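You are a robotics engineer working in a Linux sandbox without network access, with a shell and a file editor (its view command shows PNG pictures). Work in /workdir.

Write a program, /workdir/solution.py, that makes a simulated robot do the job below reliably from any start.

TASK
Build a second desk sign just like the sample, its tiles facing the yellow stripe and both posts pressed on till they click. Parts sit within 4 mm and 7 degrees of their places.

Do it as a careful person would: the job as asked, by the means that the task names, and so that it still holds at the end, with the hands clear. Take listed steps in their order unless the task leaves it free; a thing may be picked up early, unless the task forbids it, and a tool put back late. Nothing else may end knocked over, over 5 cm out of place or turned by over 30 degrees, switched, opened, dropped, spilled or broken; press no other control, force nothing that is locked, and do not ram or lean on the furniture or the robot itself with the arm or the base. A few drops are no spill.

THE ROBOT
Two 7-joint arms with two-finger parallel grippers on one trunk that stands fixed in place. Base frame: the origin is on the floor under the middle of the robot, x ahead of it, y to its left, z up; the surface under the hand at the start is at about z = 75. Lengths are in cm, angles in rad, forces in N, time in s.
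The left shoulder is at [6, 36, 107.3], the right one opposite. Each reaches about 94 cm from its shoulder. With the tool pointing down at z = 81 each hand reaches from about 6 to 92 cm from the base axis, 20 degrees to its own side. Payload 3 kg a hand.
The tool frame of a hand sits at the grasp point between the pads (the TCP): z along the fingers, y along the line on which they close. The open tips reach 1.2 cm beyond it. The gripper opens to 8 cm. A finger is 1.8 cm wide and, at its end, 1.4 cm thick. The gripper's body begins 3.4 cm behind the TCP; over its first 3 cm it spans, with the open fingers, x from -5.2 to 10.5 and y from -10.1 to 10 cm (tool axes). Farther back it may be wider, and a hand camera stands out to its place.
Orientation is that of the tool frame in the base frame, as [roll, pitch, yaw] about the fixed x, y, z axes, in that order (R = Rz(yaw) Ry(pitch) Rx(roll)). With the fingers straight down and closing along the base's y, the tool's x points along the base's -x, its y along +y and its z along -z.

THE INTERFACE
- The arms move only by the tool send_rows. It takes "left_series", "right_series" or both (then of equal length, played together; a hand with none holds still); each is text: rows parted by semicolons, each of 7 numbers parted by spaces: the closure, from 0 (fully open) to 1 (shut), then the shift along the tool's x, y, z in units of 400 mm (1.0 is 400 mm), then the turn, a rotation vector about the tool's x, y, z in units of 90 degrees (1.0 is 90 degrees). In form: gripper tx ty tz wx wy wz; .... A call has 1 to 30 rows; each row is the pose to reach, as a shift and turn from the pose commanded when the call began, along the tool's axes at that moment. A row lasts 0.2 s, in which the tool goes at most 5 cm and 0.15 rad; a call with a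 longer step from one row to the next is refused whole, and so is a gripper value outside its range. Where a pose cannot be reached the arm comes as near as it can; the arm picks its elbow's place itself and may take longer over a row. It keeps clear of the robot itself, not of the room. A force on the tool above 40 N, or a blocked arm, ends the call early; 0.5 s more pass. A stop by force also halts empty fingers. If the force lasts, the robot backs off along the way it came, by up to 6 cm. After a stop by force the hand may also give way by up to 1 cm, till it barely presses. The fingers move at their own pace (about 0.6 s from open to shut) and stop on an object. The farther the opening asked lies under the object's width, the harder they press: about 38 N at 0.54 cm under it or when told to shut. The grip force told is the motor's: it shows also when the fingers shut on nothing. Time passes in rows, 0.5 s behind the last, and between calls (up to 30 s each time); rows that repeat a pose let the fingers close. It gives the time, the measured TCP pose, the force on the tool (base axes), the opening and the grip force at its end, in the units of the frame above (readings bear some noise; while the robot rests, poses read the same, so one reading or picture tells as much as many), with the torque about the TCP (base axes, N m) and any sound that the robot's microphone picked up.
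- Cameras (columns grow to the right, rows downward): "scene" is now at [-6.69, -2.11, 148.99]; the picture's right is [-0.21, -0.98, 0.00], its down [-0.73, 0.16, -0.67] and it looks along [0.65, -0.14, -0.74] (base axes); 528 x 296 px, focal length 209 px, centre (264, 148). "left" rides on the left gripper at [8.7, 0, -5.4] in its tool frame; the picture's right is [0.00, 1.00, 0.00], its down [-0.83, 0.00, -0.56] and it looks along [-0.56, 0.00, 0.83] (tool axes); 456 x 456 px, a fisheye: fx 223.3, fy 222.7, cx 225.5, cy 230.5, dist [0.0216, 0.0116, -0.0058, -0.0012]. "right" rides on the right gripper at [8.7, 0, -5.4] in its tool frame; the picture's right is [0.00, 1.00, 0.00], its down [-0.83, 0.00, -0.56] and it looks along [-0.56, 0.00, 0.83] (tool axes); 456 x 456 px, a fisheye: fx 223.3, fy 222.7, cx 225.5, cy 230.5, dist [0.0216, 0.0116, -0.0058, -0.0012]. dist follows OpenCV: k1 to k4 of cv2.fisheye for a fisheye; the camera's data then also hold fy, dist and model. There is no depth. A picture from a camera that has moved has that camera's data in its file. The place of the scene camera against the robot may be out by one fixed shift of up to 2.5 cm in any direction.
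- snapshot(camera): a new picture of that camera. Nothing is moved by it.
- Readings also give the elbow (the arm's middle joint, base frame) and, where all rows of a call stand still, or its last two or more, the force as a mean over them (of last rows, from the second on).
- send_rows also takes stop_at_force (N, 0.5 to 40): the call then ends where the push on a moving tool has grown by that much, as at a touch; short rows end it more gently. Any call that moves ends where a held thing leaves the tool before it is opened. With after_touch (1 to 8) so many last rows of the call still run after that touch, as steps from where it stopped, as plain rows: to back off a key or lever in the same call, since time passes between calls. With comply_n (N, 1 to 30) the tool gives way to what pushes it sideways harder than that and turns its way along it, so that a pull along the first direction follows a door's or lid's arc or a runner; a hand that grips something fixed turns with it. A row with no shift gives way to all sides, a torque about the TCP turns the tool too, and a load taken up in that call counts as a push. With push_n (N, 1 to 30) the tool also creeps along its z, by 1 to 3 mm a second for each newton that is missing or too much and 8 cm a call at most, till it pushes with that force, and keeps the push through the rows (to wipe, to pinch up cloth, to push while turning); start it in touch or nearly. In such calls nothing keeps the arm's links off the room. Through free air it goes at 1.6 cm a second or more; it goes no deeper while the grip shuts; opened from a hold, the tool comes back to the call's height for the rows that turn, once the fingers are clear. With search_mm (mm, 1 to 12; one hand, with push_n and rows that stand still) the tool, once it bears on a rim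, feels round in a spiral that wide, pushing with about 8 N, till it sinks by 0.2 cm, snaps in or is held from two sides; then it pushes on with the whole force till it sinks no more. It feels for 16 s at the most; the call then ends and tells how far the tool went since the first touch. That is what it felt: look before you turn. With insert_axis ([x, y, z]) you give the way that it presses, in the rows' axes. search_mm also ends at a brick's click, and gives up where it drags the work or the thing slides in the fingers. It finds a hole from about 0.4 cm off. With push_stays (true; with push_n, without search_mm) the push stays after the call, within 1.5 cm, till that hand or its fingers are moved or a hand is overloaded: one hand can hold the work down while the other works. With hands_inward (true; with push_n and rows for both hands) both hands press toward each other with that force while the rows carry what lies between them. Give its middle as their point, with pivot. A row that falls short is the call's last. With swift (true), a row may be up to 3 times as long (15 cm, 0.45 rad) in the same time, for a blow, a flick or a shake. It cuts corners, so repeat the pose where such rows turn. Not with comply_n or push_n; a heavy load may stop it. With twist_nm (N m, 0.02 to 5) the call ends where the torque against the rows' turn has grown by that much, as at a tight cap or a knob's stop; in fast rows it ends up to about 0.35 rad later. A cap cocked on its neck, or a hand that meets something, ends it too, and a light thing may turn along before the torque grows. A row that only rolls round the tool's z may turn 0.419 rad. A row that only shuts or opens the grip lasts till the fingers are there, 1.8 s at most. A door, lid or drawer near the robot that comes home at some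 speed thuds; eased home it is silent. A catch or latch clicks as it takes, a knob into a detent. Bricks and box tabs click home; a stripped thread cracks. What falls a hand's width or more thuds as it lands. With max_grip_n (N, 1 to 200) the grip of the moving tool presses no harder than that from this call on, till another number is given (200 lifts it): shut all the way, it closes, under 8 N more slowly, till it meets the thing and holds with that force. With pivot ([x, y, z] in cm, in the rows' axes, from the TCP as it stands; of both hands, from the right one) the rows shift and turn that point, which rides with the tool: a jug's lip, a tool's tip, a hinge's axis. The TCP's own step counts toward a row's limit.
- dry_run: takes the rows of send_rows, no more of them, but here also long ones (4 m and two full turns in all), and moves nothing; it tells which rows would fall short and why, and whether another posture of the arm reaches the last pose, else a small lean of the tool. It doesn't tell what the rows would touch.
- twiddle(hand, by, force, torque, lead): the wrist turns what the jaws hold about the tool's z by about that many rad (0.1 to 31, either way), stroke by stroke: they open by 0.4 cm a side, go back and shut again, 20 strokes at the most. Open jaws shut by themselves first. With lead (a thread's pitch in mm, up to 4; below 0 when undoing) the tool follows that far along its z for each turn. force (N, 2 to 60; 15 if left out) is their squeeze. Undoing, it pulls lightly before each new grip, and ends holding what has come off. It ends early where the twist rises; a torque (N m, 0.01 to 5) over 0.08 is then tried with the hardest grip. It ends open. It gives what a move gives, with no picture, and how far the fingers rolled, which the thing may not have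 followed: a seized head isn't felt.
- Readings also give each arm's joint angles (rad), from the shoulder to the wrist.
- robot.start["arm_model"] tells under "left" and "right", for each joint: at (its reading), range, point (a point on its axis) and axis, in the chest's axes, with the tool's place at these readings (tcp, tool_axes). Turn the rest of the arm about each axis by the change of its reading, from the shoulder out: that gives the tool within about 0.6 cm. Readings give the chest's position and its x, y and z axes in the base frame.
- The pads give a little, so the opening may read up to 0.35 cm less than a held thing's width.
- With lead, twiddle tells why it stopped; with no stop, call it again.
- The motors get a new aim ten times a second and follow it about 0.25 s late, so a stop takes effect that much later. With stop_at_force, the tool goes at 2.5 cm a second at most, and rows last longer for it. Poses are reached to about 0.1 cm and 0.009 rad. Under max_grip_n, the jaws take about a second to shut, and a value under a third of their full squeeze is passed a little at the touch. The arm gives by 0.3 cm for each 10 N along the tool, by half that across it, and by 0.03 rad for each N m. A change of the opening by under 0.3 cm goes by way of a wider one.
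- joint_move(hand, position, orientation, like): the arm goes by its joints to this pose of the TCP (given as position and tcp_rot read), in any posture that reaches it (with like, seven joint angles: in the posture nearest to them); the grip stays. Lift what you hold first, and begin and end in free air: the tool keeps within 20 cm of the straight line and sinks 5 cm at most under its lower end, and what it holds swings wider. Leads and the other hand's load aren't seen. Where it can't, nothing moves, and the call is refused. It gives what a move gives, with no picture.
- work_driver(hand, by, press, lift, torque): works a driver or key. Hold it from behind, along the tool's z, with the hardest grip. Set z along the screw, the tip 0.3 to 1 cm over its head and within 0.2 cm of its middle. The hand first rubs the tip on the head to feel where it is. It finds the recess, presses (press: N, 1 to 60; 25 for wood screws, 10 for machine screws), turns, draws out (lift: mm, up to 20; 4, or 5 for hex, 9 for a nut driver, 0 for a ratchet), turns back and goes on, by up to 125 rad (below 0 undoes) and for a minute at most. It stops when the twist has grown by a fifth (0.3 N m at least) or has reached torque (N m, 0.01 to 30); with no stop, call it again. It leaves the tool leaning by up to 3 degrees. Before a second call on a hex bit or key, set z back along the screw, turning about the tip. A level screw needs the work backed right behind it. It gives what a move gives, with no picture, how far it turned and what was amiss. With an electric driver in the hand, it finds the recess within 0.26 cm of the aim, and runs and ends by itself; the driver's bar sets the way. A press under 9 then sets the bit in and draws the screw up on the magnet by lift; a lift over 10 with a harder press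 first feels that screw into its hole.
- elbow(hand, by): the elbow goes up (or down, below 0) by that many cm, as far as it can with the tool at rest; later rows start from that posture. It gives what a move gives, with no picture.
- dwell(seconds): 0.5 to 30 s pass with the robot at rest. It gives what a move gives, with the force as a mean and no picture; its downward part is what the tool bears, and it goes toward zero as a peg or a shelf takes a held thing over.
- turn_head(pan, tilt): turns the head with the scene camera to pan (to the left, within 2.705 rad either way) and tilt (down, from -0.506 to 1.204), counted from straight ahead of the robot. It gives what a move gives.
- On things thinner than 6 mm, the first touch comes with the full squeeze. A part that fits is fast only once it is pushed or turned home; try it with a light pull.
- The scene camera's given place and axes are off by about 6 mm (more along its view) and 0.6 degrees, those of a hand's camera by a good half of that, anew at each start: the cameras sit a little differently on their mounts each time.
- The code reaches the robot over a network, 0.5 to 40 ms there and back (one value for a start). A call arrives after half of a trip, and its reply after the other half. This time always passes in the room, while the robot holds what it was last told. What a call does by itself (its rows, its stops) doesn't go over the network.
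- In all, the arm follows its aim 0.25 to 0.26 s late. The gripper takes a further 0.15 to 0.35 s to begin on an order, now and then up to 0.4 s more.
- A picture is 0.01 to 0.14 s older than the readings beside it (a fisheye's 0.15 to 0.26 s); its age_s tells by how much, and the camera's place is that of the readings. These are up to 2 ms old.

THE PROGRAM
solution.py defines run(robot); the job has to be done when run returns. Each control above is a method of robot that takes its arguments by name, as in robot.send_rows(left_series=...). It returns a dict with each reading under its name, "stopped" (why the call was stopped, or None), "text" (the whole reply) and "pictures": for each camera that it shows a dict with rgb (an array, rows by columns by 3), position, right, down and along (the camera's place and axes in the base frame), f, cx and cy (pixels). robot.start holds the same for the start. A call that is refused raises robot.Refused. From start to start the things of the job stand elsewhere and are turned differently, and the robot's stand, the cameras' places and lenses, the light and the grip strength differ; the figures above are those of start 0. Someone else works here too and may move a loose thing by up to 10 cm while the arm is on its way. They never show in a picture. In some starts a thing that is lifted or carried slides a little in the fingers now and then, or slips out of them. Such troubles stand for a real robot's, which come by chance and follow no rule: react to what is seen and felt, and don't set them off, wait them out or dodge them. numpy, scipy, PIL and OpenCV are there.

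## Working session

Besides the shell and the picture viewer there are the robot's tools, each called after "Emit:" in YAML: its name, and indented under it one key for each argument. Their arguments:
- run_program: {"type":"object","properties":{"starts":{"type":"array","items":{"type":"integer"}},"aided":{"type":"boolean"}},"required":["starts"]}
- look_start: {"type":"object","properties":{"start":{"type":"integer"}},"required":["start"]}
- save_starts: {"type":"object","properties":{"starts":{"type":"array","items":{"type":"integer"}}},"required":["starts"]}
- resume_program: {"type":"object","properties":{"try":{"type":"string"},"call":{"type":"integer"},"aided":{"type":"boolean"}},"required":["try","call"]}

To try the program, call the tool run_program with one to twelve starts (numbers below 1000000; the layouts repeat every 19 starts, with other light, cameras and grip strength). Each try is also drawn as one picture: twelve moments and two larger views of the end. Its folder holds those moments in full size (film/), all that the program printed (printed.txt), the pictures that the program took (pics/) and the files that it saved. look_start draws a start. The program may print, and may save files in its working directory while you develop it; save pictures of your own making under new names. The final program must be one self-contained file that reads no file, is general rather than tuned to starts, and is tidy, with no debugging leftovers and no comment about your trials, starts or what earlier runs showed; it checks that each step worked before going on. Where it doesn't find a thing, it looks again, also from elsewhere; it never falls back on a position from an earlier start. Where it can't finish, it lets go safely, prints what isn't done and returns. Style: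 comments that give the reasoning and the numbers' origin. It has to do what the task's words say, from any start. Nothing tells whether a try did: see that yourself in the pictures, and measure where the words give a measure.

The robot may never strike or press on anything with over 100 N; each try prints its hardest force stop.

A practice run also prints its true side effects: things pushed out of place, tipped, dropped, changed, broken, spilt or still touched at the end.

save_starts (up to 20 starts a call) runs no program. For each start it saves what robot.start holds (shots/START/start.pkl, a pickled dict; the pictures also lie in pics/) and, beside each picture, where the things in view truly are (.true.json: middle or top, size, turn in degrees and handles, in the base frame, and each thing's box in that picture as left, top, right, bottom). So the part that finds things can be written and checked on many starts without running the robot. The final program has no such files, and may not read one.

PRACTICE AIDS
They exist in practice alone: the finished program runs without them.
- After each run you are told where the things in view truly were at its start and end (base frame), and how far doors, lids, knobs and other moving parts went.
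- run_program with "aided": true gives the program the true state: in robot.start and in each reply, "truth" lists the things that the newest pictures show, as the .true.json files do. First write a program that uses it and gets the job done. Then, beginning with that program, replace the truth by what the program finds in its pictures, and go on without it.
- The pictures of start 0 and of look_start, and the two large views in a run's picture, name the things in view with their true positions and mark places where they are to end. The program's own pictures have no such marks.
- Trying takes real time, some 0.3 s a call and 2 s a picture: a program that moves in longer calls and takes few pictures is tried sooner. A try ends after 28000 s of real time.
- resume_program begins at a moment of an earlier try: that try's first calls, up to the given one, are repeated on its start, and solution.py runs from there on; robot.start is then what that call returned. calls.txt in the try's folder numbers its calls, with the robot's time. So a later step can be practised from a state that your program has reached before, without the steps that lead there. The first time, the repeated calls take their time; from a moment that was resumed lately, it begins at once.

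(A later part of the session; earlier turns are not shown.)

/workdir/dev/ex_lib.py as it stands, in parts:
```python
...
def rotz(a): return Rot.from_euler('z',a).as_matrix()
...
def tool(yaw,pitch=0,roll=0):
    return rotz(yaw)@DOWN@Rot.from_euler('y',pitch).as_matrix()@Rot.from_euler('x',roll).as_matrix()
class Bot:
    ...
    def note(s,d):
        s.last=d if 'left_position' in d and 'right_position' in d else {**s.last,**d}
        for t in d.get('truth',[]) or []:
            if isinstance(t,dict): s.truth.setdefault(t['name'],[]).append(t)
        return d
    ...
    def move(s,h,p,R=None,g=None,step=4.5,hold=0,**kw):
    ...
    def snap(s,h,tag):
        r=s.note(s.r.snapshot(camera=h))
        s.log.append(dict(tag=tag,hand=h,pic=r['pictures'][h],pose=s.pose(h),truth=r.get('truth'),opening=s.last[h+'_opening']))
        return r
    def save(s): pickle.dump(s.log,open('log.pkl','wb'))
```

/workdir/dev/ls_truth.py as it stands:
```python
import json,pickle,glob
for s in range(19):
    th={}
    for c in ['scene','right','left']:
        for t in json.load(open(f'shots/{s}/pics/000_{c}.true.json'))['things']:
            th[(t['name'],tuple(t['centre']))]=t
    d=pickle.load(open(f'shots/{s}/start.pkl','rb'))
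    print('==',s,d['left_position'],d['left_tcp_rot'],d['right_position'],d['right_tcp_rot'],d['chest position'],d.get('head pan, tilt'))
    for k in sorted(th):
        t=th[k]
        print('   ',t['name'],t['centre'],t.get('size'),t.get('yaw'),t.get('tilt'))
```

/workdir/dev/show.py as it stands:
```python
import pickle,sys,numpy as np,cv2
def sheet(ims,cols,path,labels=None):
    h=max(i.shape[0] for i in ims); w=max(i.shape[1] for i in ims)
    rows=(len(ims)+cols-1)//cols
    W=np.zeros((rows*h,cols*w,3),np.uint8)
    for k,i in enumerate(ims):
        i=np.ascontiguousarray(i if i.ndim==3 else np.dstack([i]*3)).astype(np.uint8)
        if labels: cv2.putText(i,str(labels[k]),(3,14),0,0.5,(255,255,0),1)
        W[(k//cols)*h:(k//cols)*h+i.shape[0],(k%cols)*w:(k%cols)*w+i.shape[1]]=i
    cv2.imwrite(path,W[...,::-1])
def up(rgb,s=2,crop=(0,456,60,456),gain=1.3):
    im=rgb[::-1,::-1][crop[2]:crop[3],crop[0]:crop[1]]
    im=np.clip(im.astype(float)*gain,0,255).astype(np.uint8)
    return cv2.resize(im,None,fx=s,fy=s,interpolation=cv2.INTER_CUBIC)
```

View /workdir/pics/a.png

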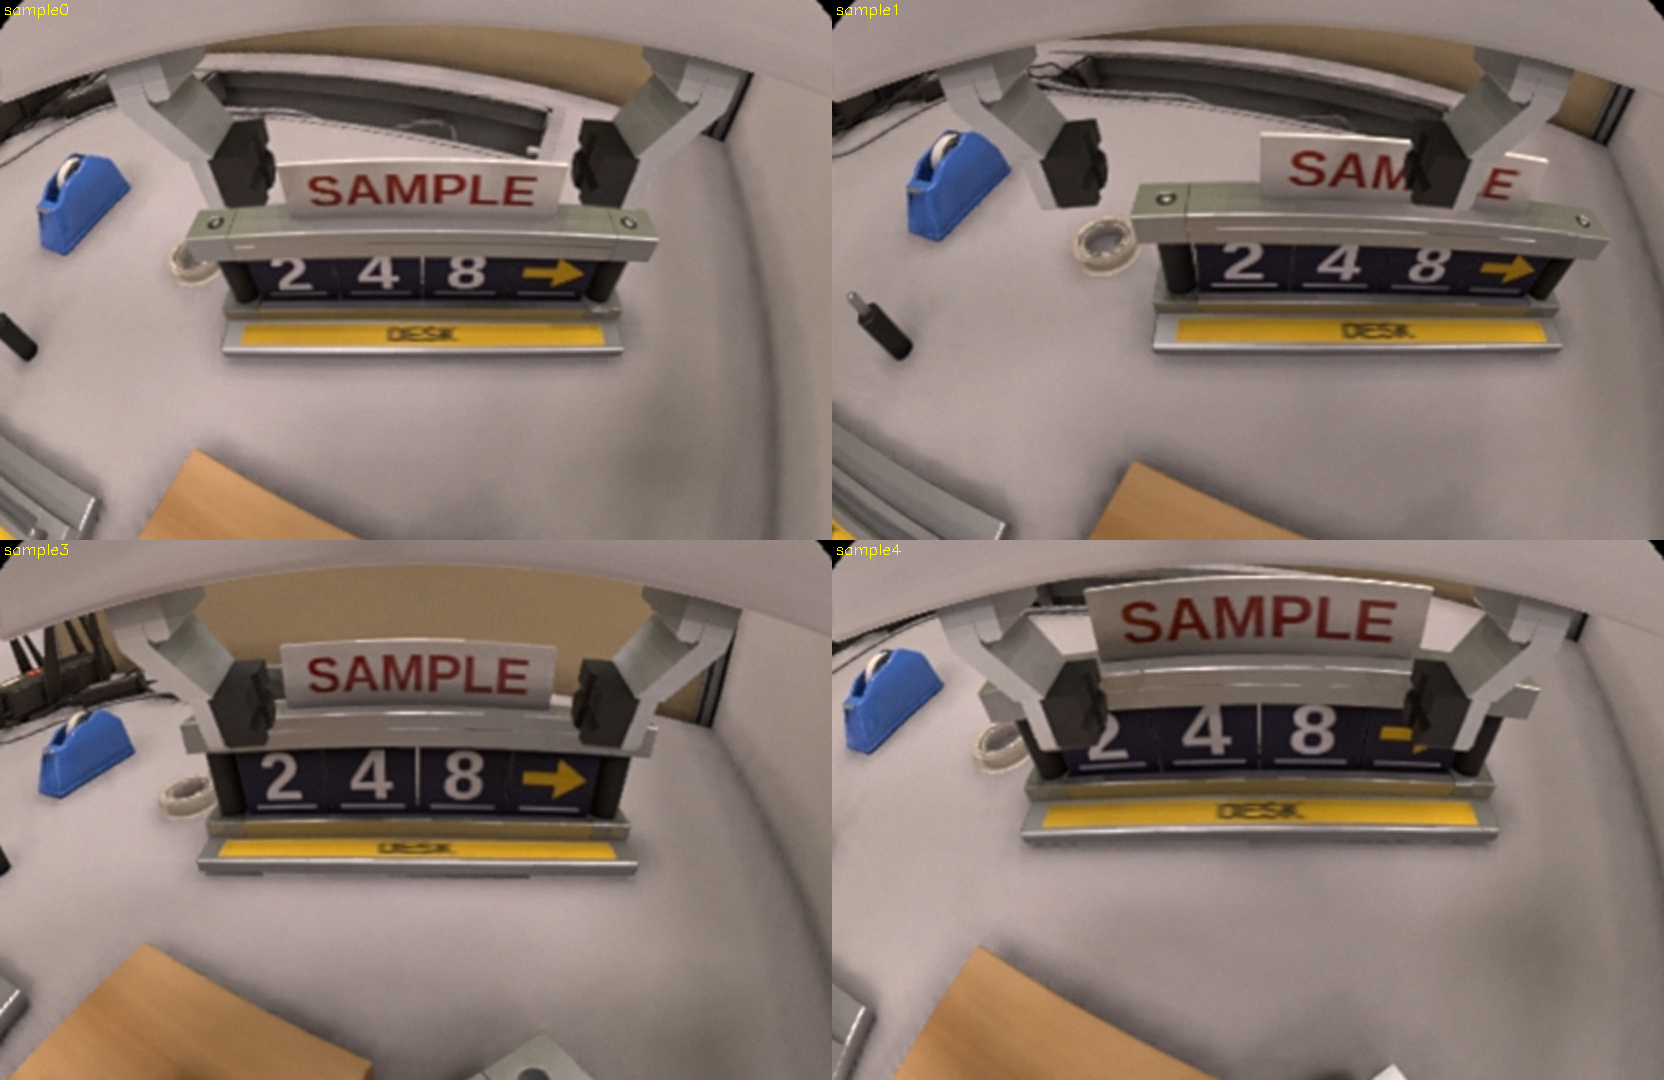

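View /workdir/pics/b.png

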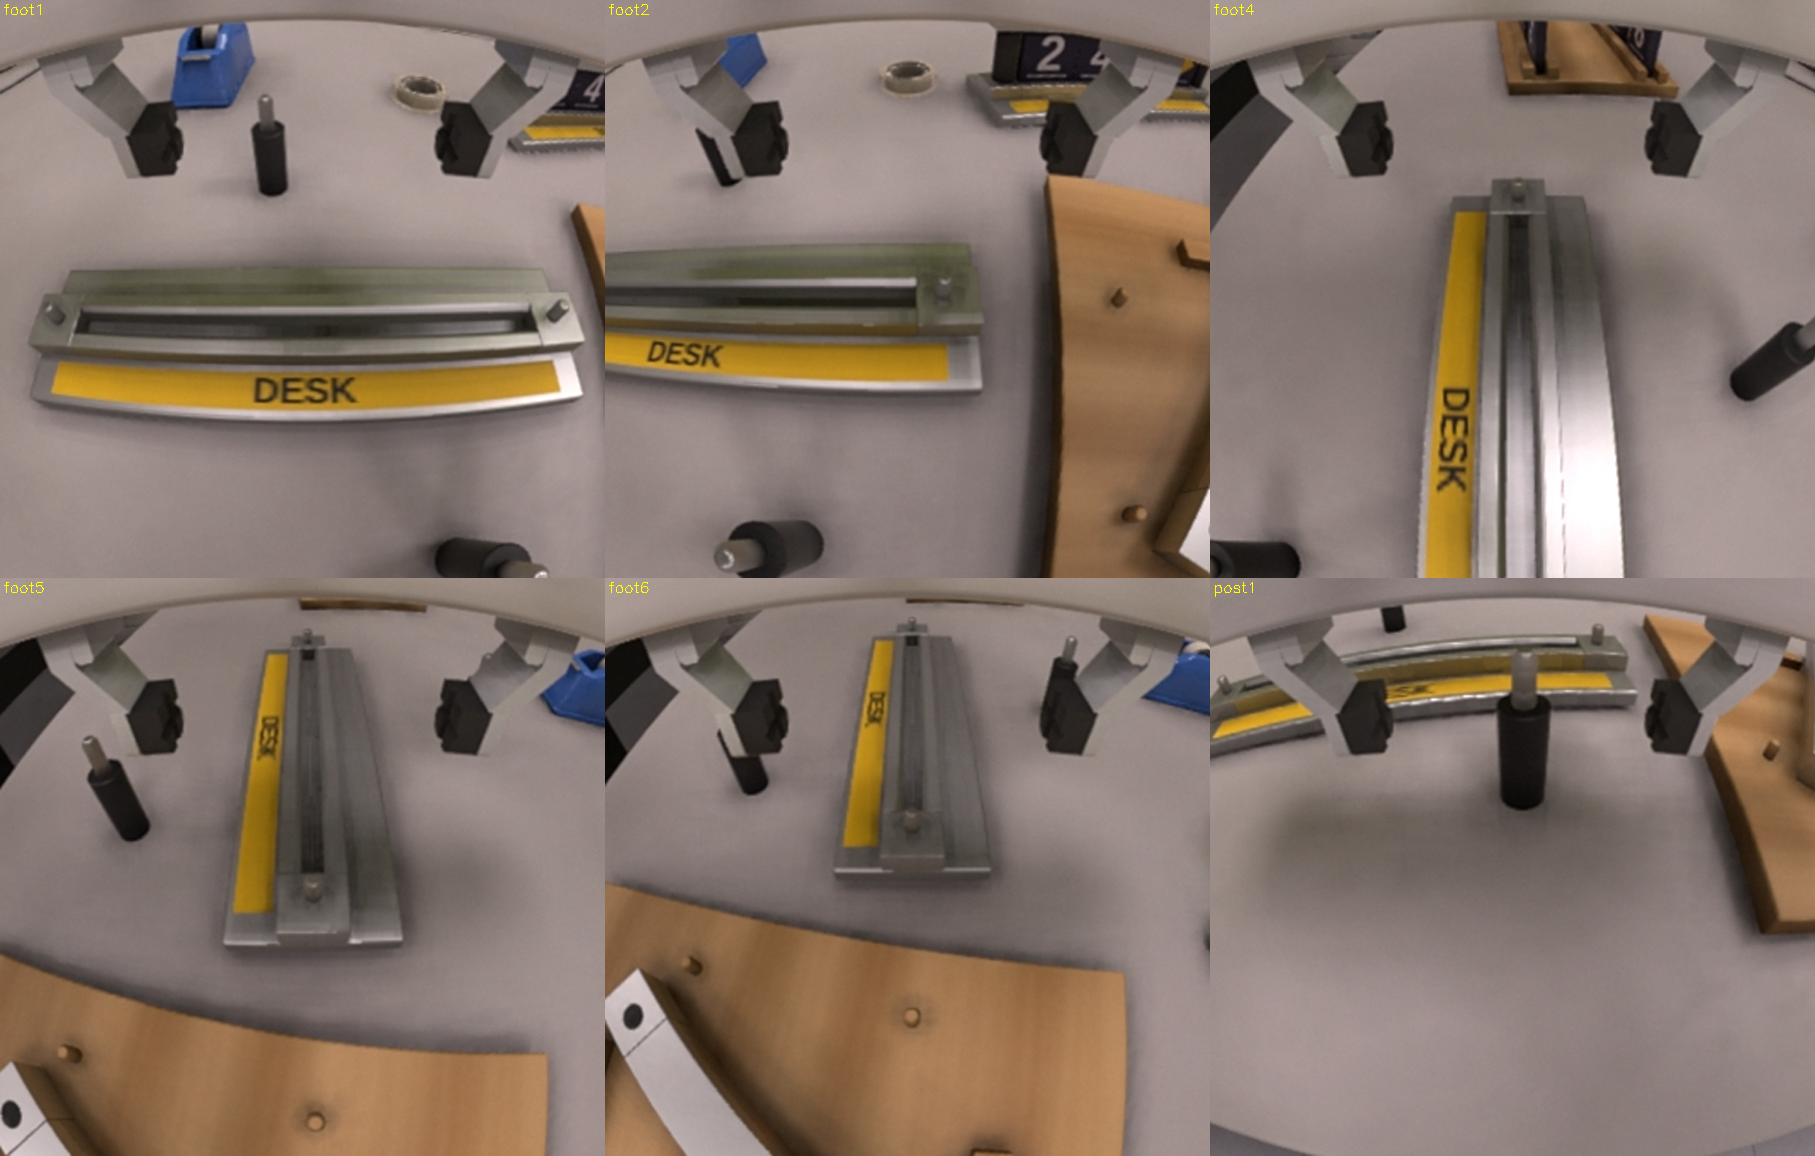

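```bash
cd /workdir/dev; cat > t1.py <<'E'
from show import *
from scipy.spatial.transform import Rotation as Rot
np.set_printoptions(precision=3,suppress=True,linewidth=150)
L=pickle.load(open('../runs/002_start0/log.pkl','rb'))
def rel(pic,p,R):
    C=np.array([pic['right'],pic['down'],pic['along']]).T
    N=np.array([[0,1,0],[-0.8268,0,-0.5625],[-0.5625,0,0.8268]]).T
    return R.T@(pic['position']-p), np.degrees(Rot.from_matrix(N.T@R.T@C).as_rotvec())
for l in L[:8]:
    print(l['tag'],*rel(l['pic'],*l['pose']),l['pic']['age_s'])
for s in range(0,19,2):
    d=pickle.load(open(f'../shots/{s}/start.pkl','rb'))
    for h in ('left','right'):
        pic=d['pictures'][h]
        print(s,h,*rel(pic,np.array(d[h+'_position']),Rot.from_euler('xyz',d[h+'_tcp_rot']).as_matrix()),pic['f'],pic['fy'],pic['cx'],pic['cy'],pic['dist'],pic['rgb'].shape[:2])
    pic=d['pictures']['scene']; print('   scene',pic['position'],pic['f'],pic['rgb'].shape,pic.get('dist'))
E
python3 t1.py
```

```text
s1 [ 8.631 -0.024 -5.403] [-0.054 -0.037 -0.018] 0.2
sample0 [ 8.615  0.025 -5.427] [-0.04  -0.084  0.023] 0.217
sample1 [ 8.599 -0.006 -5.406] [-0.021 -0.033 -0.043] 0.201
sample2 [ 8.623 -0.012 -5.363] [-0.049  0.037  0.007] 0.228
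sample3 [ 8.601 -0.018 -5.392] [0.053 0.046 0.009] 0.212
sample4 [ 8.611 -0.005 -5.396] [-0.046 -0.035  0.031] 0.23
foot0 [ 8.59   0.008 -5.435] [0.002 0.084 0.061] 0.212
foot1 [ 8.632  0.013 -5.413] [-0.047  0.024  0.049] 0.206
0 left [ 8.75  0.05 -5.3 ] [-0.    -0.033 -0.01 ] 223.3 222.7 225.5 230.5 [ 0.022  0.012 -0.006 -0.001] (456, 456)
0 right [ 8.58   0.027 -5.44 ] [-0.005 -0.012 -0.02 ] 223.3 222.7 225.5 230.5 [ 0.022  0.012 -0.006 -0.001] (456, 456)
   scene [ -6.69  -2.11 148.99] 208.6 (296, 528, 3) None
2 left [ 8.71   0.013 -5.35 ] [ 0.046 -0.093  0.04 ] 223.3 222.7 225.5 230.5 [ 0.022  0.012 -0.006 -0.001] (456, 456)
2 right [ 8.63  0.02 -5.41] [ 0.033 -0.096 -0.042] 223.3 222.7 225.5 230.5 [ 0.022  0.012 -0.006 -0.001] (456, 456)
   scene [ 37.99  -5.53 178.57] 393.9 (296, 528, 3) None
4 left [ 8.71   0.022 -5.33 ] [ 0.059  0.122 -0.005] 223.3 222.7 225.5 230.5 [ 0.022  0.012 -0.006 -0.001] (456, 456)
4 right [ 8.62  -0.012 -5.39 ] [ 0.057  0.067 -0.048] 223.3 222.7 225.5 230.5 [ 0.022  0.012 -0.006 -0.001] (456, 456)
   scene [ 47.94 -74.22 141.63] 378.6 (296, 528, 3) None
6 left [ 8.73  -0.017 -5.31 ] [0.054 0.098 0.07 ] 223.3 222.7 225.5 230.5 [ 0.022  0.012 -0.006 -0.001] (456, 456)
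6 right [ 8.6    0.057 -5.35 ] [0.049 0.011 0.057] 223.3 222.7 225.5 230.5 [ 0.022  0.012 -0.006 -0.001] (456, 456)
   scene [  8.08  95.4  160.7 ] 406.6 (296, 528, 3) None
8 left [ 8.75  -0.027 -5.33 ] [-0.049  0.035  0.09 ] 223.3 222.7 225.5 230.5 [ 0.022  0.012 -0.006 -0.001] (456, 456)
8 right [ 8.62   0.071 -5.41 ] [-0.054  0.039  0.067] 223.3 222.7 225.5 230.5 [ 0.022  0.012 -0.006 -0.001] (456, 456)
   scene [ 56.13 -65.58 166.48] 357.4 (296, 528, 3) None
10 left [ 8.71   0.032 -5.33 ] [ 0.099  0.133 -0.083] 223.3 222.7 225.5 230.5 [ 0.022  0.012 -0.006 -0.001] (456, 456)
10 right [ 8.63 -0.01 -5.4 ] [ 0.107  0.083 -0.112] 223.3 222.7 225.5 230.5 [ 0.022  0.012 -0.006 -0.001] (456, 456)
   scene [ 69.09  36.48 176.97] 244.4 (296, 528, 3) None
12 left [ 8.74  -0.002 -5.33 ] [ 0.033 -0.02   0.006] 223.3 222.7 225.5 230.5 [ 0.022  0.012 -0.006 -0.001] (456, 456)
12 right [ 8.62   0.048 -5.43 ] [ 0.037 -0.015 -0.018] 223.3 222.7 225.5 230.5 [ 0.022  0.012 -0.006 -0.001] (456, 456)
   scene [ 19.1  -33.06 208.84] 406.6 (296, 528, 3) None
14 left [ 8.67   0.052 -5.33 ] [0.046 0.019 0.02 ] 223.3 222.7 225.5 230.5 [ 0.022  0.012 -0.006 -0.001] (456, 456)
14 right [ 8.61  -0.018 -5.38 ] [0.041 0.028 0.013] 223.3 222.7 225.5 230.5 [ 0.022  0.012 -0.006 -0.001] (456, 456)
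   scene [ 51.31 -81.42 138.9 ] 393.1 (296, 528, 3) None
16 left [ 8.64 -0.09 -5.3 ] [-0.107  0.004  0.062] 223.3 222.7 225.5 230.5 [ 0.022  0.012 -0.006 -0.001] (456, 456)
16 right [ 8.69  0.02 -5.41] [-0.116  0.021  0.134] 223.3 222.7 225.5 230.5 [ 0.022  0.012 -0.006 -0.001] (456, 456)
   scene [  28.66 -105.31  157.42] 406.6 (296, 528, 3) None
18 left [ 8.7    0.003 -5.32 ] [-0.025  0.11  -0.073] 223.3 222.7 225.5 230.5 [ 0.022  0.012 -0.006 -0.001] (456, 456)
18 right [ 8.62  -0.003 -5.4  ] [-0.037  0.024 -0.044] 223.3 222.7 225.5 230.5 [ 0.022  0.012 -0.006 -0.001] (456, 456)
   scene [ 36.99  -4.99 181.8 ] 406.6 (296, 528, 3) None
```

```bash
cd /workdir
cat > dev/ex2.py <<'E'
def T(b,name,k=-1): return b.truth[name][k]
def run(robot):
    b=Bot(robot)
    def look(h,p,R,tag):
        b.move(h,p,R); b.note(robot.dwell(seconds=0.6)); b.snap(h,tag)
    f=T(b,'sign foot'); c=np.array(f['centre'])*[1,1,0]; a=np.radians(f['yaw']+90)
    for h,o,po in (('right','left',[45,45,105]),('left','right',[45,-45,105])):
        b.move(o,po,tool(0))
        sg=1 if h=='right' else -1
        for k,(du,z,yaw,pit,rol,fw) in enumerate([(0,92,0,0,0,3),(0,84,0,0,0,4),(8,83,0,0,0,3),(-8,83,0,0,0,3),(0,86,0,0.5,0,8),(0,86,0,-0.4,0,-2),(0,88,0,0,0.4,3),(0,88,0,0,-0.4,3),
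              (0,85,-45*sg,0,0,3),(-6,84,-90*sg,0,0,3),(6,84,-90*sg,0,0,3),(0,85,-20*sg,0,0,3),(0,85,45*sg,0,0,3),(-6,84,90*sg,0,0,3),(6,84,90*sg,0,0,3),(0,85,135*sg,0,0,3),(0,84,175*sg,0,0,3),(0,95,90*sg,0,0,3)]):
            y=a+np.radians(yaw)
            look(h,c+rotz(a)@[0,du,0]+rotz(y)@[fw,0,0]+[0,0,z],tool(y,pit,rol),'foot%d'%k)
        b.move(h,c+[0,0,98],tool(0))
    f=T(b,'tile holder'); c=np.array(f['centre'])*[1,1,0]; a=np.radians(f['yaw']+90)
    h='left'
    for k,(du,z,yaw,pit,rol,fw) in enumerate([(0,92,0,0,0,0),(0,86,0,0,0,-4),(0,86,0,0,0,4),(0,87,-45,0,0,3),(0,86,-90,0,0,3),(0,87,-135,0,0,3),(0,87,-175,0,0,3),(0,92,-90,0,0,3)]):
        y=a+np.radians(yaw)
        look(h,c+rotz(a)@[0,du,0]+rotz(y)@[fw,0,0]+[0,0,z],tool(y,pit,rol),'tiles%d'%k)
    # the other hand seen from the left camera
    b.move('right',[58,-14,100],tool(0))
    look('left',[58,12,96],tool(-np.pi/2,-0.6),'hand0')
    b.move('right',[58,-14,100],tool(np.pi/2))
    b.snap('left','hand1')
    b.move('left',[45,45,105],tool(0))
    f=T(b,'top rail'); c=np.array(f['centre'])*[1,1,0]; a=np.radians(f['yaw']-90); h='right'
    for k,(du,z,yaw,pit,rol,fw) in enumerate([(0,90,0,0,0,0),(0,84,0,0,0,-4),(0,84,0,0,0,4),(0,85,-45,0,0,3),(0,84,-90,0,0,3),(0,84,0,0,0,3),(0,84,90,0,0,0)]):
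        y=a+np.radians(yaw)
        look(h,c+rotz(a)@[0,du,0]+rotz(y)@[fw,0,0]+[0,0,z],tool(y,pit,rol),'rail%d'%k)
    b.save()
E
cat dev/ex_lib.py dev/ex2.py > solution.py
```

```text
(no output)
```

Emit:
run_program:
  starts: [0]
  aided: true

```text
start 0: the program ran to its end; ended at 171 s after 164 calls; force stops 0; side effects: none; picture: runs/003_start0/film.png
truly, at the start (base frame, cm): sign foot middle [59.7, -15.8, 76.5], turned -84.0 degrees; number eight tile middle [55.9, 23.5, 79.0], turned -79.0 degrees; number two tile middle [58.4, 10.5, 79.0], turned -79.0 degrees; arrow tile middle [64.2, 25.1, 79.0], turned -79.0 degrees; number four tile middle [65.4, 18.6, 79.0], turned -79.0 degrees; top rail middle [60.6, -40.4, 77.0], turned 144.0 degrees; sign post middle [68.7, -13.1, 77.7], turned -90.0 degrees; sign post middle [51.9, -21.8, 77.7], turned 152.0 degrees; number three tile middle [57.2, 17.0, 79.0], turned -79.0 degrees; post holder middle [57.3, -35.4, 76.0], turned -94.0 degrees; number six tile middle [66.7, 12.1, 79.0], turned -79.0 degrees; tile holder middle [61.3, 17.8, 76.1], turned -79.0 degrees; front right aerial middle [87.0, 30.3, 82.0], turned to -16.2 degrees (shut 0.0, open -75.0); clear tape roll middle [80.1, -22.2, 75.6], turned -90.0 degrees; sample sign middle [81.3, -38.0, 80.2], turned -69.0 degrees; network plug middle [87.6, 37.9, 77.9], turned -99.0 degrees
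truly, at the end (base frame, cm): sign foot middle [59.7, -15.8, 76.5], turned -84.0 degrees; number eight tile middle [55.9, 23.5, 79.0], turned -79.0 degrees; number two tile middle [58.4, 10.5, 79.0], turned -79.0 degrees; arrow tile middle [64.2, 25.1, 79.0], turned -79.0 degrees; number four tile middle [65.4, 18.6, 79.0], turned -79.0 degrees; top rail middle [60.6, -40.4, 77.0], turned 144.0 degrees; sign post middle [68.7, -13.1, 77.7], turned -90.0 degrees; sign post middle [51.9, -21.8, 77.7], turned 152.0 degrees; post holder middle [57.3, -35.4, 76.0], turned -94.0 degrees; sample sign middle [81.3, -38.0, 80.2], turned -69.0 degrees; tape end middle [77.7, -22.1, 75.6], slid to 0.0 (shut 0.0, open 9.0); clear tape roll middle [80.1, -22.2, 75.6], turned -90.0 degrees; empty tape core middle [82.2, -6.7, 78.7], turned 100.0 degrees; number three tile middle [57.2, 17.0, 79.0], turned -79.0 degrees; tape dispenser middle [81.2, -6.3, 77.6], turned -90.0 degrees; tape spindle middle [82.2, -6.3, 78.7], turned 90.0 degrees
truly, parts that move: front right aerial turns from 0 (shut) to -75 (open) degrees: -16.2 at the start, -16.2 to -16.2 on the way, -16.2 at the end; tape end slides from 0 (shut) to 90 (open) mm: 0 at the start, 0 to 0 on the way, 0 at the end; stapler arm turns from 0 (shut) to 9 (open) degrees: -0 at the start, -0 to -0 on the way, -0 at the end
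```

```bash
cd /workdir/dev; ls ../runs; python3 -c "
from show import *
L=pickle.load(open('../runs/003_start0/log.pkl','rb'))
print(len(L))
s=[l for l in L if l['tag'] in('tiles1','tiles4','tiles6','hand0','hand1','rail1')]
sheet([up(l['pic']['rgb'],1.4,(20,436,60,456),1.4) for l in s],3,'../pics/b.png',[l['tag'] for l in s])
"
```

```text
002_start0
003_start0
53
```

View /workdir/pics/b.png

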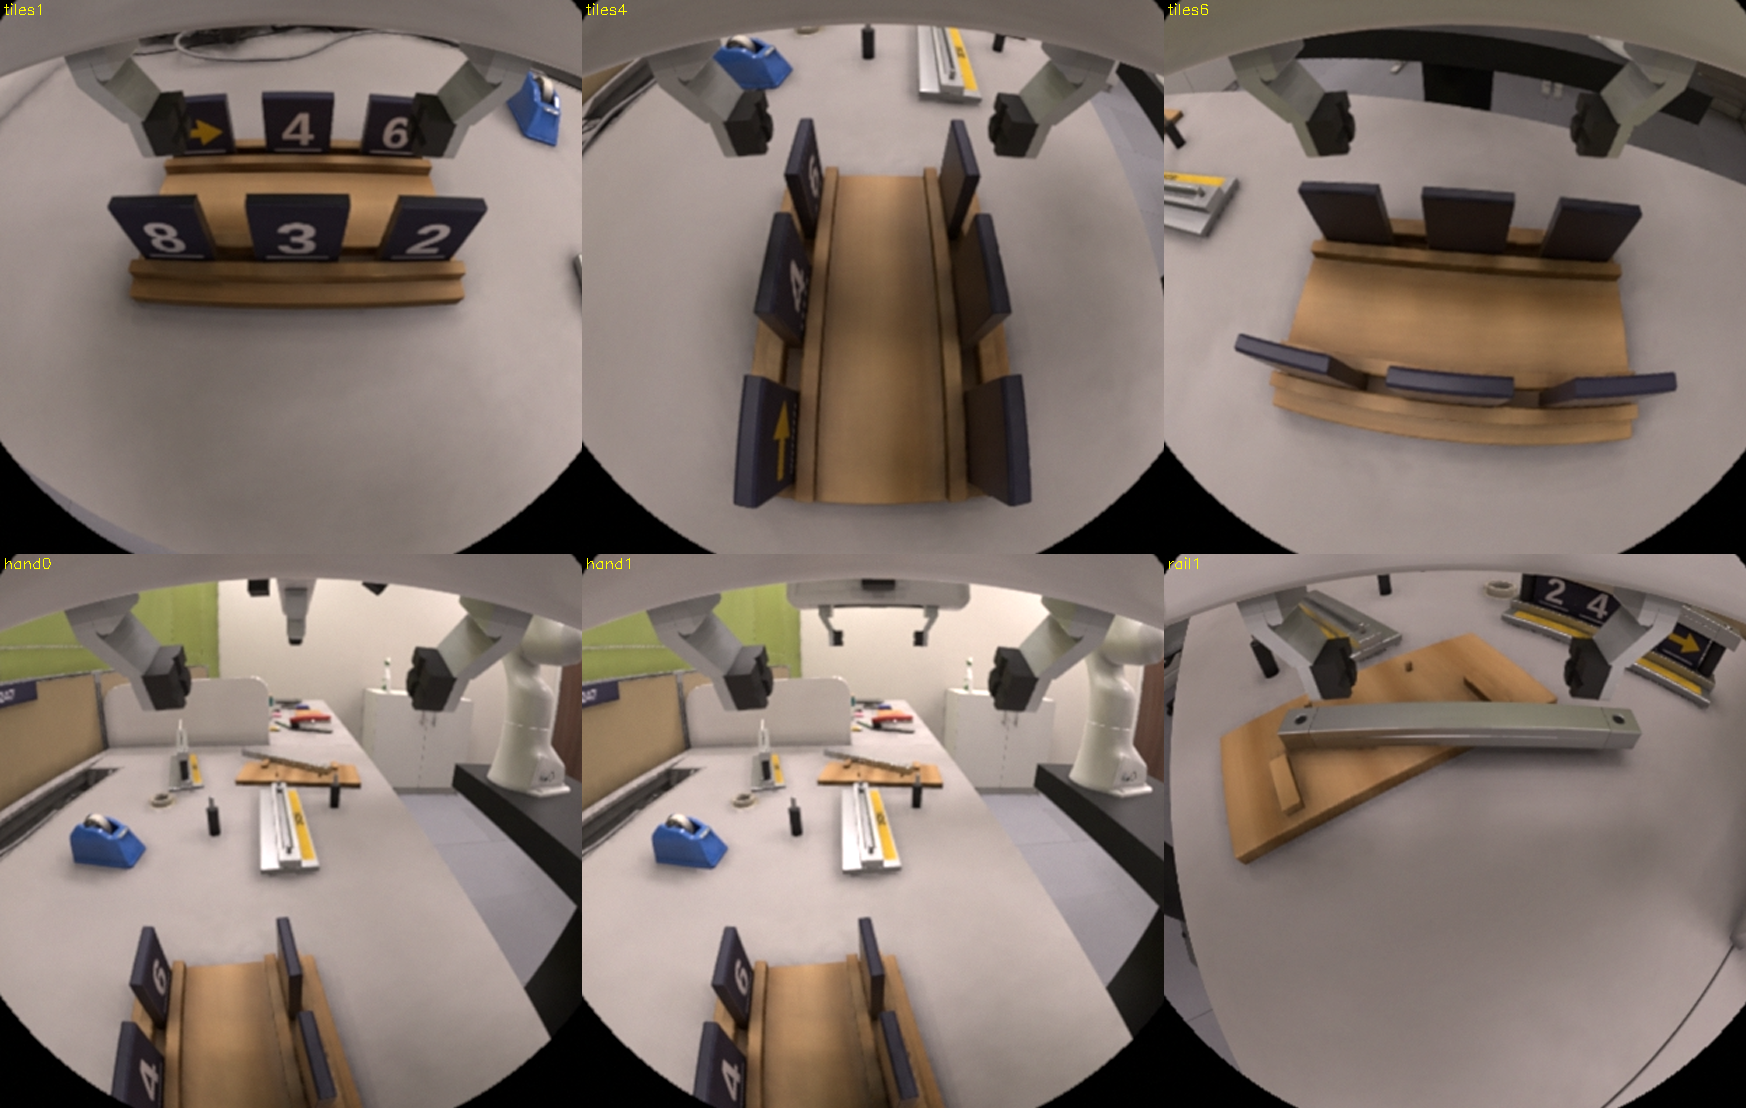

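```bash
cd /workdir/dev; cat > vis0.py <<'E'
import numpy as np, cv2
from scipy.spatial.transform import Rotation as Rot
from scipy.optimize import least_squares
from scipy import ndimage as ndi
def rotz(a): return Rot.from_euler('z',a).as_matrix()
class View:
    def __init__(s,pic,hand,fix=None):
        s.pic=pic; s.hand=hand; s.rgb=pic['rgb'].astype(np.float32)
        s.p0=np.array(pic['position'],float); s.R0=Rot.from_matrix(np.array([pic['right'],pic['down'],pic['along']]).T).as_matrix()
        s.set(np.zeros(6) if fix is None else fix)
    def set(s,fix):
        s.p=s.p0+s.R0@fix[:3]; s.R=s.R0@Rot.from_rotvec(fix[3:6]).as_matrix()
    def project(s,P):
        q=(np.asarray(P)-s.p)@s.R; r=np.hypot(q[...,0],q[...,1])+1e-9; t=np.arctan2(r,q[...,2]); k=s.pic['dist']; t2=t*t
        td=t*(1+t2*(k[0]+t2*(k[1]+t2*(k[2]+t2*k[3]))))
        td=np.where(t>1.3,t*3,td)
        return np.stack([s.pic['f']*td*q[...,0]/r+s.pic['cx'],s.pic['fy']*td*q[...,1]/r+s.pic['cy']],-1)
    def ortho(s,o,ex,ey,nx,ny,res,img=None):
        P=np.array(o)+(np.arange(nx)-(nx-1)/2)[None,:,None]*res*np.array(ex)+(np.arange(ny)-(ny-1)/2)[:,None,None]*res*np.array(ey)
        uv=s.project(P).astype(np.float32)
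        return cv2.remap(s.rgb if img is None else img,uv[...,0],uv[...,1],cv2.INTER_CUBIC)
def samp(img,uv):
    return ndi.map_coordinates(img,[uv[...,1],uv[...,0]],order=1,mode='nearest')
def free(uv):
    u,v=uv[...,0],uv[...,1]
    ok=(u>4)&(u<451)&(v>4)&(v<350)&(np.hypot(u-225.5,v-230.5)<250)
    return ok&~((v>282)&(((u>50)&(u<160))|((u>290)&(u<400))))
E
cat > t2.py <<'E'
from vis0 import *; from show import *
np.set_printoptions(precision=3,suppress=True,linewidth=150)
L=[l for l in pickle.load(open('../runs/003_start0/log.pkl','rb')) if l['tag'].startswith('foot')]
import sys
mode=sys.argv[1]
V=[View(l['pic'],l['hand']) for l in L]
if mode=='tool':
    N=np.array([[0,1,0],[-0.8268,0,-0.5625],[-0.5625,0,0.8268]]).T; N=Rot.from_matrix(N).as_matrix()
    for v,l in zip(V,L):
        p,R=l['pose']; v.p0=p+R@([8.72,0,-5.33] if l['hand']=='left' else [8.61,0,-5.4]); v.R0=R@N
for v in V:
    v.Y=np.minimum(v.rgb[...,0],v.rgb[...,1]*1.3)-v.rgb[...,2]
# x: left fix(6), right fix(6), foot x,y,yaw,z, half len, half width, (stripe centre is the origin)
x=np.r_[np.zeros(12),59.7-2.2,-15.8-0.23,np.radians(-84),75.6,10,0.75]
def pts(x):
    hl,hw=x[16:18]; a=np.linspace(-.95,.95,24); b=np.linspace(-.6,.6,5)
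    P=np.r_[np.c_[a*hl,0*a+hw],np.c_[a*hl,0*a-hw],np.c_[0*b+hl,b*hw],np.c_[0*b-hl,b*hw]]
    Tn=np.r_[np.tile([0,1.],(24,1)),np.tile([0,-1.],(24,1)),np.tile([1.,0],(5,1)),np.tile([-1.,0],(5,1))]
    R=rotz(x[14])[:,:2]
    return P@R.T+[x[12],x[13],x[15]],Tn@R.T
for it,rng in enumerate([10,8,5,3,2,2]):
    obs=[]; P,Nn=pts(x); Tg=np.cross(Nn,[0,0,1])
    for v in V:
        v.set(x[:6] if v.hand=='left' else x[6:12]); uv=v.project(P); t=v.project(P+.05*Tg)-uv; n=np.c_[-t[:,1],t[:,0]]; n/=np.linalg.norm(n,axis=1)[:,None]
        n*=np.sign(((v.project(P+.05*Nn)-uv)*n).sum(1))[:,None]
        s=np.arange(-rng,rng+.01,.25); Q=uv[:,None]+s[None,:,None]*n[:,None]
        g=samp(v.Y,Q-.75*n[:,None])-samp(v.Y,Q+.75*n[:,None]); g=ndi.gaussian_filter1d(g,2,axis=1); k=g.argmax(1); ok=(k>0)&(k<len(s)-1)&(g.max(1)>12)&free(uv); k=k.clip(1,len(s)-2); i=np.arange(len(k))
        d=s[k]+.25*.5*(g[i,k-1]-g[i,k+1])/(g[i,k-1]-2*g[i,k]+g[i,k+1]-1e-9)
        obs.append((ok,n,(uv*n).sum(1)+d))
    def res(x,split=False):
        P,_=pts(x); o=[]
        for v,(ok,n,c) in zip(V,obs):
            v.set(x[:6] if v.hand=='left' else x[6:12]); o.append(((v.project(P)*n).sum(1)-c)[ok])
        return o if split else np.concatenate(o)
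    r=least_squares(res,x,loss='soft_l1',f_scale=.3); x=r.x
    print(np.median(abs(r.fun)),len(r.fun))
print(x[:3],np.degrees(x[3:6]),x[6:9],np.degrees(x[9:12]),x[12:14],np.degrees(x[14]),x[15:])
print(np.array([np.median(abs(o)) for o in res(x,True)]))
np.save('x003.npy',x)
E
python3 t2.py cam; python3 t2.py tool;python3 t2.py cam >/dev/null
```

```text
0.285969094367033 1902
0.28202875582350373 2028
0.27973246407715635 2022
0.27407510742190766 2001
0.26697828434816273 1936
0.26718431578439805 1932
[ 0.163  0.417 -0.261] [ 0.029  0.11  -0.209] [ 0.078 -0.319 -0.688] [-0.415  0.215  0.228] [ 57.523 -15.964] -84.03374539124269 [76.017  9.98   0.679]
[0.17  0.186 0.115 0.351 0.261 0.193 0.218 0.098 0.614 1.198 0.897 0.161 0.223 0.285 0.82  0.72  1.256 0.304 0.264 0.227 0.225 0.157 0.162 0.234
 0.276 0.238 0.196 0.389 0.815 0.208 0.363 0.122 0.528 0.504 0.693 0.51 ]
0.19472166543391722 1879
0.19467568419790382 2029
0.19406475176211302 2026
0.18481843171312562 1984
0.18131732882595486 1971
0.1812636100211762 1971
[ 0.198  0.37  -0.257] [-0.136  0.014 -0.265] [ 0.086 -0.309 -0.605] [-0.288  0.132  0.15 ] [ 57.544 -16.011] -84.02157450818883 [75.991  9.982  0.678]
[0.131 0.129 0.268 0.228 0.171 0.097 0.196 0.179 0.112 0.179 0.118 0.255 0.135 0.541 0.197 0.182 0.123 0.192 0.245 0.172 0.197 0.191 0.173 0.156
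 0.141 0.183 0.218 0.153 0.146 0.134 0.241 0.195 0.185 0.231 0.194 0.263]
```

```bash
cd /workdir/dev; cat > t1.py <<'E'
from show import *
from scipy.spatial.transform import Rotation as Rot
np.set_printoptions(precision=3,suppress=True,linewidth=150)
L=pickle.load(open('../runs/003_start0/log.pkl','rb'))
def rel(pic,p,R):
    C=np.array([pic['right'],pic['down'],pic['along']]).T
    N=np.array([[0,1,0],[-0.8268,0,-0.5625],[-0.5625,0,0.8268]]).T
    return R.T@(pic['position']-p), np.degrees(Rot.from_matrix(N.T@R.T@C).as_rotvec())
for l in L[:36:1]:
    print(l['hand'],l['tag'],*rel(l['pic'],*l['pose']))
E
python3 t1.py | awk 'NR<=18 || NR>30'
```

```text
right foot0 [ 8.613 -0.004 -5.386] [-0.014 -0.022  0.081]
right foot1 [ 8.603 -0.013 -5.414] [ 0.028  0.074 -0.033]
right foot2 [ 8.636 -0.006 -5.427] [ 0.004  0.028 -0.015]
right foot3 [ 8.615  0.002 -5.397] [-0.004  0.011 -0.007]
right foot4 [ 8.658 -0.004 -5.452] [ 0.018 -0.004  0.012]
right foot5 [ 8.608 -0.012 -5.398] [-0.041  0.01  -0.015]
right foot6 [ 8.602 -0.028 -5.449] [ 0.027 -0.019 -0.05 ]
right foot7 [ 8.629  0.007 -5.391] [-0.02   0.083  0.051]
right foot8 [ 8.624  0.08  -5.427] [ 0.07  -0.042 -0.025]
right foot9 [ 8.657  0.056 -5.413] [-0.017 -0.004  0.015]
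right foot10 [ 8.66   0.066 -5.4  ] [ 0.018 -0.029  0.003]
right foot11 [ 8.62   0.003 -5.39 ] [-0.03  -0.022  0.052]
right foot12 [ 8.642 -0.009 -5.39 ] [-0.03  -0.012 -0.035]
right foot13 [ 8.643 -0.006 -5.446] [ 0.025 -0.015  0.032]
right foot14 [ 8.672 -0.061 -5.407] [-0.035 -0.016 -0.087]
right foot15 [ 8.727 -0.033 -5.4  ] [-0.028  0.03  -0.016]
right foot16 [ 8.7    0.027 -5.417] [ 0.11   0.006 -0.088]
right foot17 [ 8.638 -0.03  -5.426] [-0.014 -0.018  0.009]
left foot12 [ 8.744 -0.025 -5.326] [-0.005  0.02   0.025]
left foot13 [ 8.697 -0.008 -5.34 ] [ 0.021 -0.004  0.068]
left foot14 [ 8.72  -0.07  -5.316] [0.03  0.022 0.004]
left foot15 [ 8.663 -0.063 -5.32 ] [ 0.042 -0.02   0.061]
left foot16 [ 8.586 -0.087 -5.32 ] [0.07  0.066 0.015]
left foot17 [ 8.721 -0.088 -5.283] [0.023 0.017 0.039]
```

```bash
cd /workdir/dev; sed -e 's/^x=np.r_\[np.zeros(12),\(.*\)\]$/x=np.r_[np.zeros(12),\1,0,0,0]/' -e 's/v.set(x\[:6\] if v.hand==.left. else x\[6:12\])/v.set(x[:6] if v.hand=="left" else x[6:12]); v.p=v.p+(x[18:21] if v.hand=="left" else 0)/g' -e "s/np.save.*//" t2.py > t3.py; python3 t3.py cam | tail -4; python3 t3.py tool | tail -4
```

```text
0.1711367242378401 1971
[ 0.176  0.336 -0.278] [-0.064  0.058 -0.235] [ 0.088 -0.19  -0.62 ] [-0.196  0.095  0.149] [ 57.602 -16.005] -84.03561184793892 [76.073  9.984  0.679  0.124 -0.036  0.117]
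[0.135 0.213 0.137 0.143 0.142 0.13  0.174 0.086 0.158 0.085 0.092 0.285 0.185 0.25  0.094 0.14  0.09  0.166 0.24  0.194 0.167 0.162 0.172 0.127
 0.193 0.166 0.152 0.151 0.239 0.184 0.184 0.426 0.123 0.349 0.163 0.256]
0.17859265590476525 1971
[ 0.204  0.365 -0.265] [-0.151 -0.007 -0.277] [ 0.084 -0.305 -0.596] [-0.281  0.139  0.153] [ 57.548 -16.006] -84.02216943083539 [75.992  9.981  0.678  0.009  0.011 -0.001]
[0.15  0.132 0.258 0.222 0.17  0.095 0.2   0.177 0.121 0.125 0.08  0.259 0.141 0.486 0.26  0.216 0.171 0.171 0.224 0.177 0.226 0.194 0.174 0.152
 0.128 0.168 0.223 0.167 0.137 0.142 0.255 0.183 0.201 0.252 0.217 0.258]
```

```bash
cd /workdir/dev; python3 - <<'E'
import re
s=open('vis0.py').read()
s+='''
NOM=Rot.from_matrix(np.array([[0,1,0],[-0.8268,0,-0.5625],[-0.5625,0,0.8268]]).T).as_matrix()
def mk(l,x):
    v=View(l['pic'],l['hand']); p,R=l['pose']; v.p0=p+R@([8.72,0,-5.33] if l['hand']=='left' else [8.61,0,-5.4]); v.R0=R@NOM
    v.set(x[:6] if l['hand']=='left' else x[6:12]); v.tag=l['tag']; return v
def grid(im,res,x0,y0,step=1.0,flipy=True):
    im=np.clip(im,0,255).astype(np.uint8).copy(); ny,nx=im.shape[:2]
    for k in range(-40,120):
        c=int(round((k*step-x0)/res+(nx-1)/2))
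        if 0<=c<nx: cv2.line(im,(c,ny-8),(c,ny),(255,0,0),1); cv2.putText(im,'%g'%(k*step),(c-6,ny-10),0,.35,(255,0,0),1); im[::6,c]=(255,0,0)
        r=int(round(-(k*step-y0)/res+(ny-1)/2))
        if 0<=r<ny: cv2.line(im,(0,r),(8,r),(255,0,0),1); cv2.putText(im,'%g'%(k*step),(10,r+4),0,.35,(255,0,0),1); im[r,::6]=(255,0,0)
    return im
'''
open('vis0.py','w').write(s)
E
sed -i "s/np.save('x003.npy',x)/np.save('x003'+mode+'.npy',x)/" t2.py; python3 t2.py tool >/dev/null
cat > t4.py <<'E'
from vis0 import *; from show import *
x=np.load('x003tool.npy'); L=pickle.load(open('../runs/003_start0/log.pkl','rb'))
V={(l['hand'][0],l['tag']):mk(l,x) for l in L}
R=rotz(x[14]); ex,ey,ez=R.T; c=np.array([x[12],x[13],75.])+2.2*ey
print(c)
ims=[];lab=[]
for key,z in [(('r','foot3'),2.2),(('l','foot3'),2.2),(('r','foot16'),2.2)]:
    ims.append(grid(1.4*V[key].ortho(c+9*ex+z*ez,ex,-ey,560,440,.016),.016,9,0)); lab.append(str(key)+'top')
for key,y in [(('r','foot3'),0),(('r','foot5'),0),(('l','foot5'),-1.3)]:
    ims.append(grid(1.4*V[key].ortho(c+9*ex+y*ey+2*ez,ex,-ez,560,440,.016),.016,9,2)); lab.append(str(key)+'y=%g'%y)
sheet(ims,3,'../pics/a.png',lab)
E
python3 t4.py
```

```text
[ 59.73187079 -15.78158298  75.        ]
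```

View /workdir/pics/a.png

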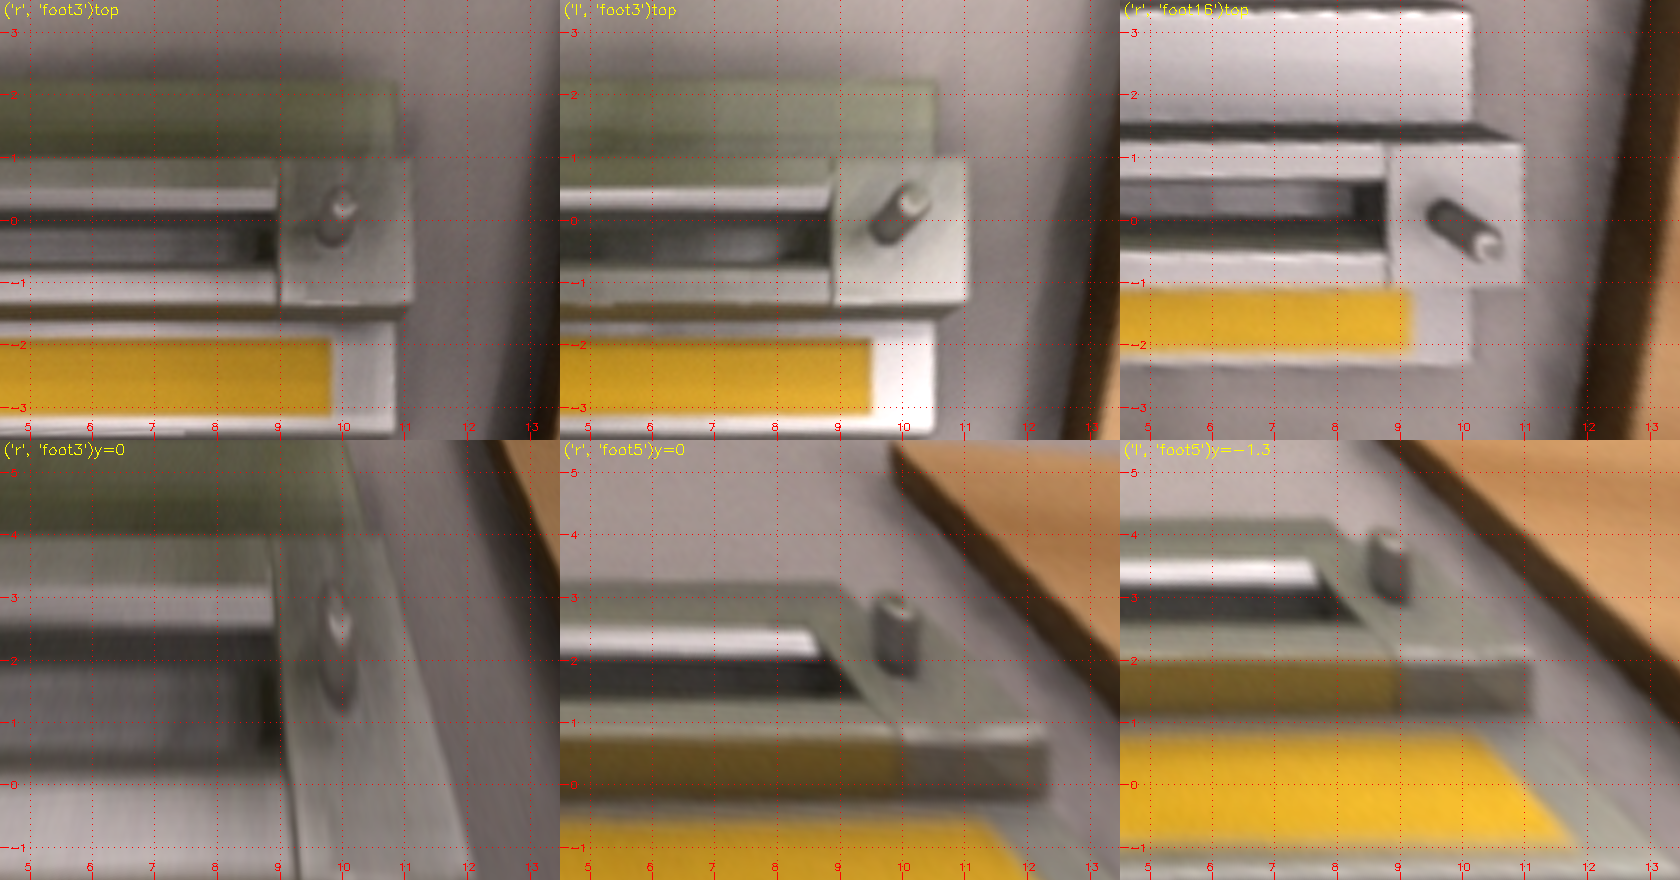

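```bash
cd /workdir/dev; cat > t4.py <<'E'
from vis0 import *; from show import *
x=np.load('x003tool.npy'); L=pickle.load(open('../runs/003_start0/log.pkl','rb'))
V={(l['hand'][0],l['tag']):mk(l,x) for l in L}
W={l['tag']:mk(l,x) for l in pickle.load(open('../runs/002_start0/log.pkl','rb'))}
ims=[];lab=[]; ez=np.array([0,0,1.])
v=V['r','foot5']; c=np.array([51.9,-21.8,75]); d=c-v.p; d[2]=0; d/=np.linalg.norm(d); ex=np.cross(d,ez)
ims.append(grid(1.6*v.ortho(c+3*ez,ex,-ez,560,440,.016),.016,0,3)); lab.append('post')
ex,ey,_=rotz(np.radians(144)).T; c=np.array([60.6,-40.4,75])
ims.append(grid(1.4*V['r','rail2'].ortho(c+9*ex+2.8*ez,ex,-ey,560,440,.016),.016,9,0)); lab.append('rail top')
ims.append(grid(1.4*V['r','rail1'].ortho(c+9*ex-1.1*ey+2*ez,ex,-ez,560,440,.016),.016,9,2)); lab.append('rail side')
ex,ey,_=rotz(np.radians(-69)).T; c=np.array([81.3,-38,75])
a=grid(1.8*W['sample3'].ortho(c-0.4*ey+5*ez,ex,-ez,1120,440,.024),.024,0,5)
ims+=[a[:,:560],a[:,560:]]; lab+=['sample','']
ex,ey,_=rotz(np.radians(-79)).T; c=np.array([57.2,17.0,75])
ims.append(grid(1.8*V['l','tiles1'].ortho(c-0.4*ey+4*ez,ex,-ez,560,440,.016),.016,0,4)); lab.append('tile')
sheet(ims,3,'../pics/a.png',lab)
E
python3 t4.py
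```

```text
(no output)
```

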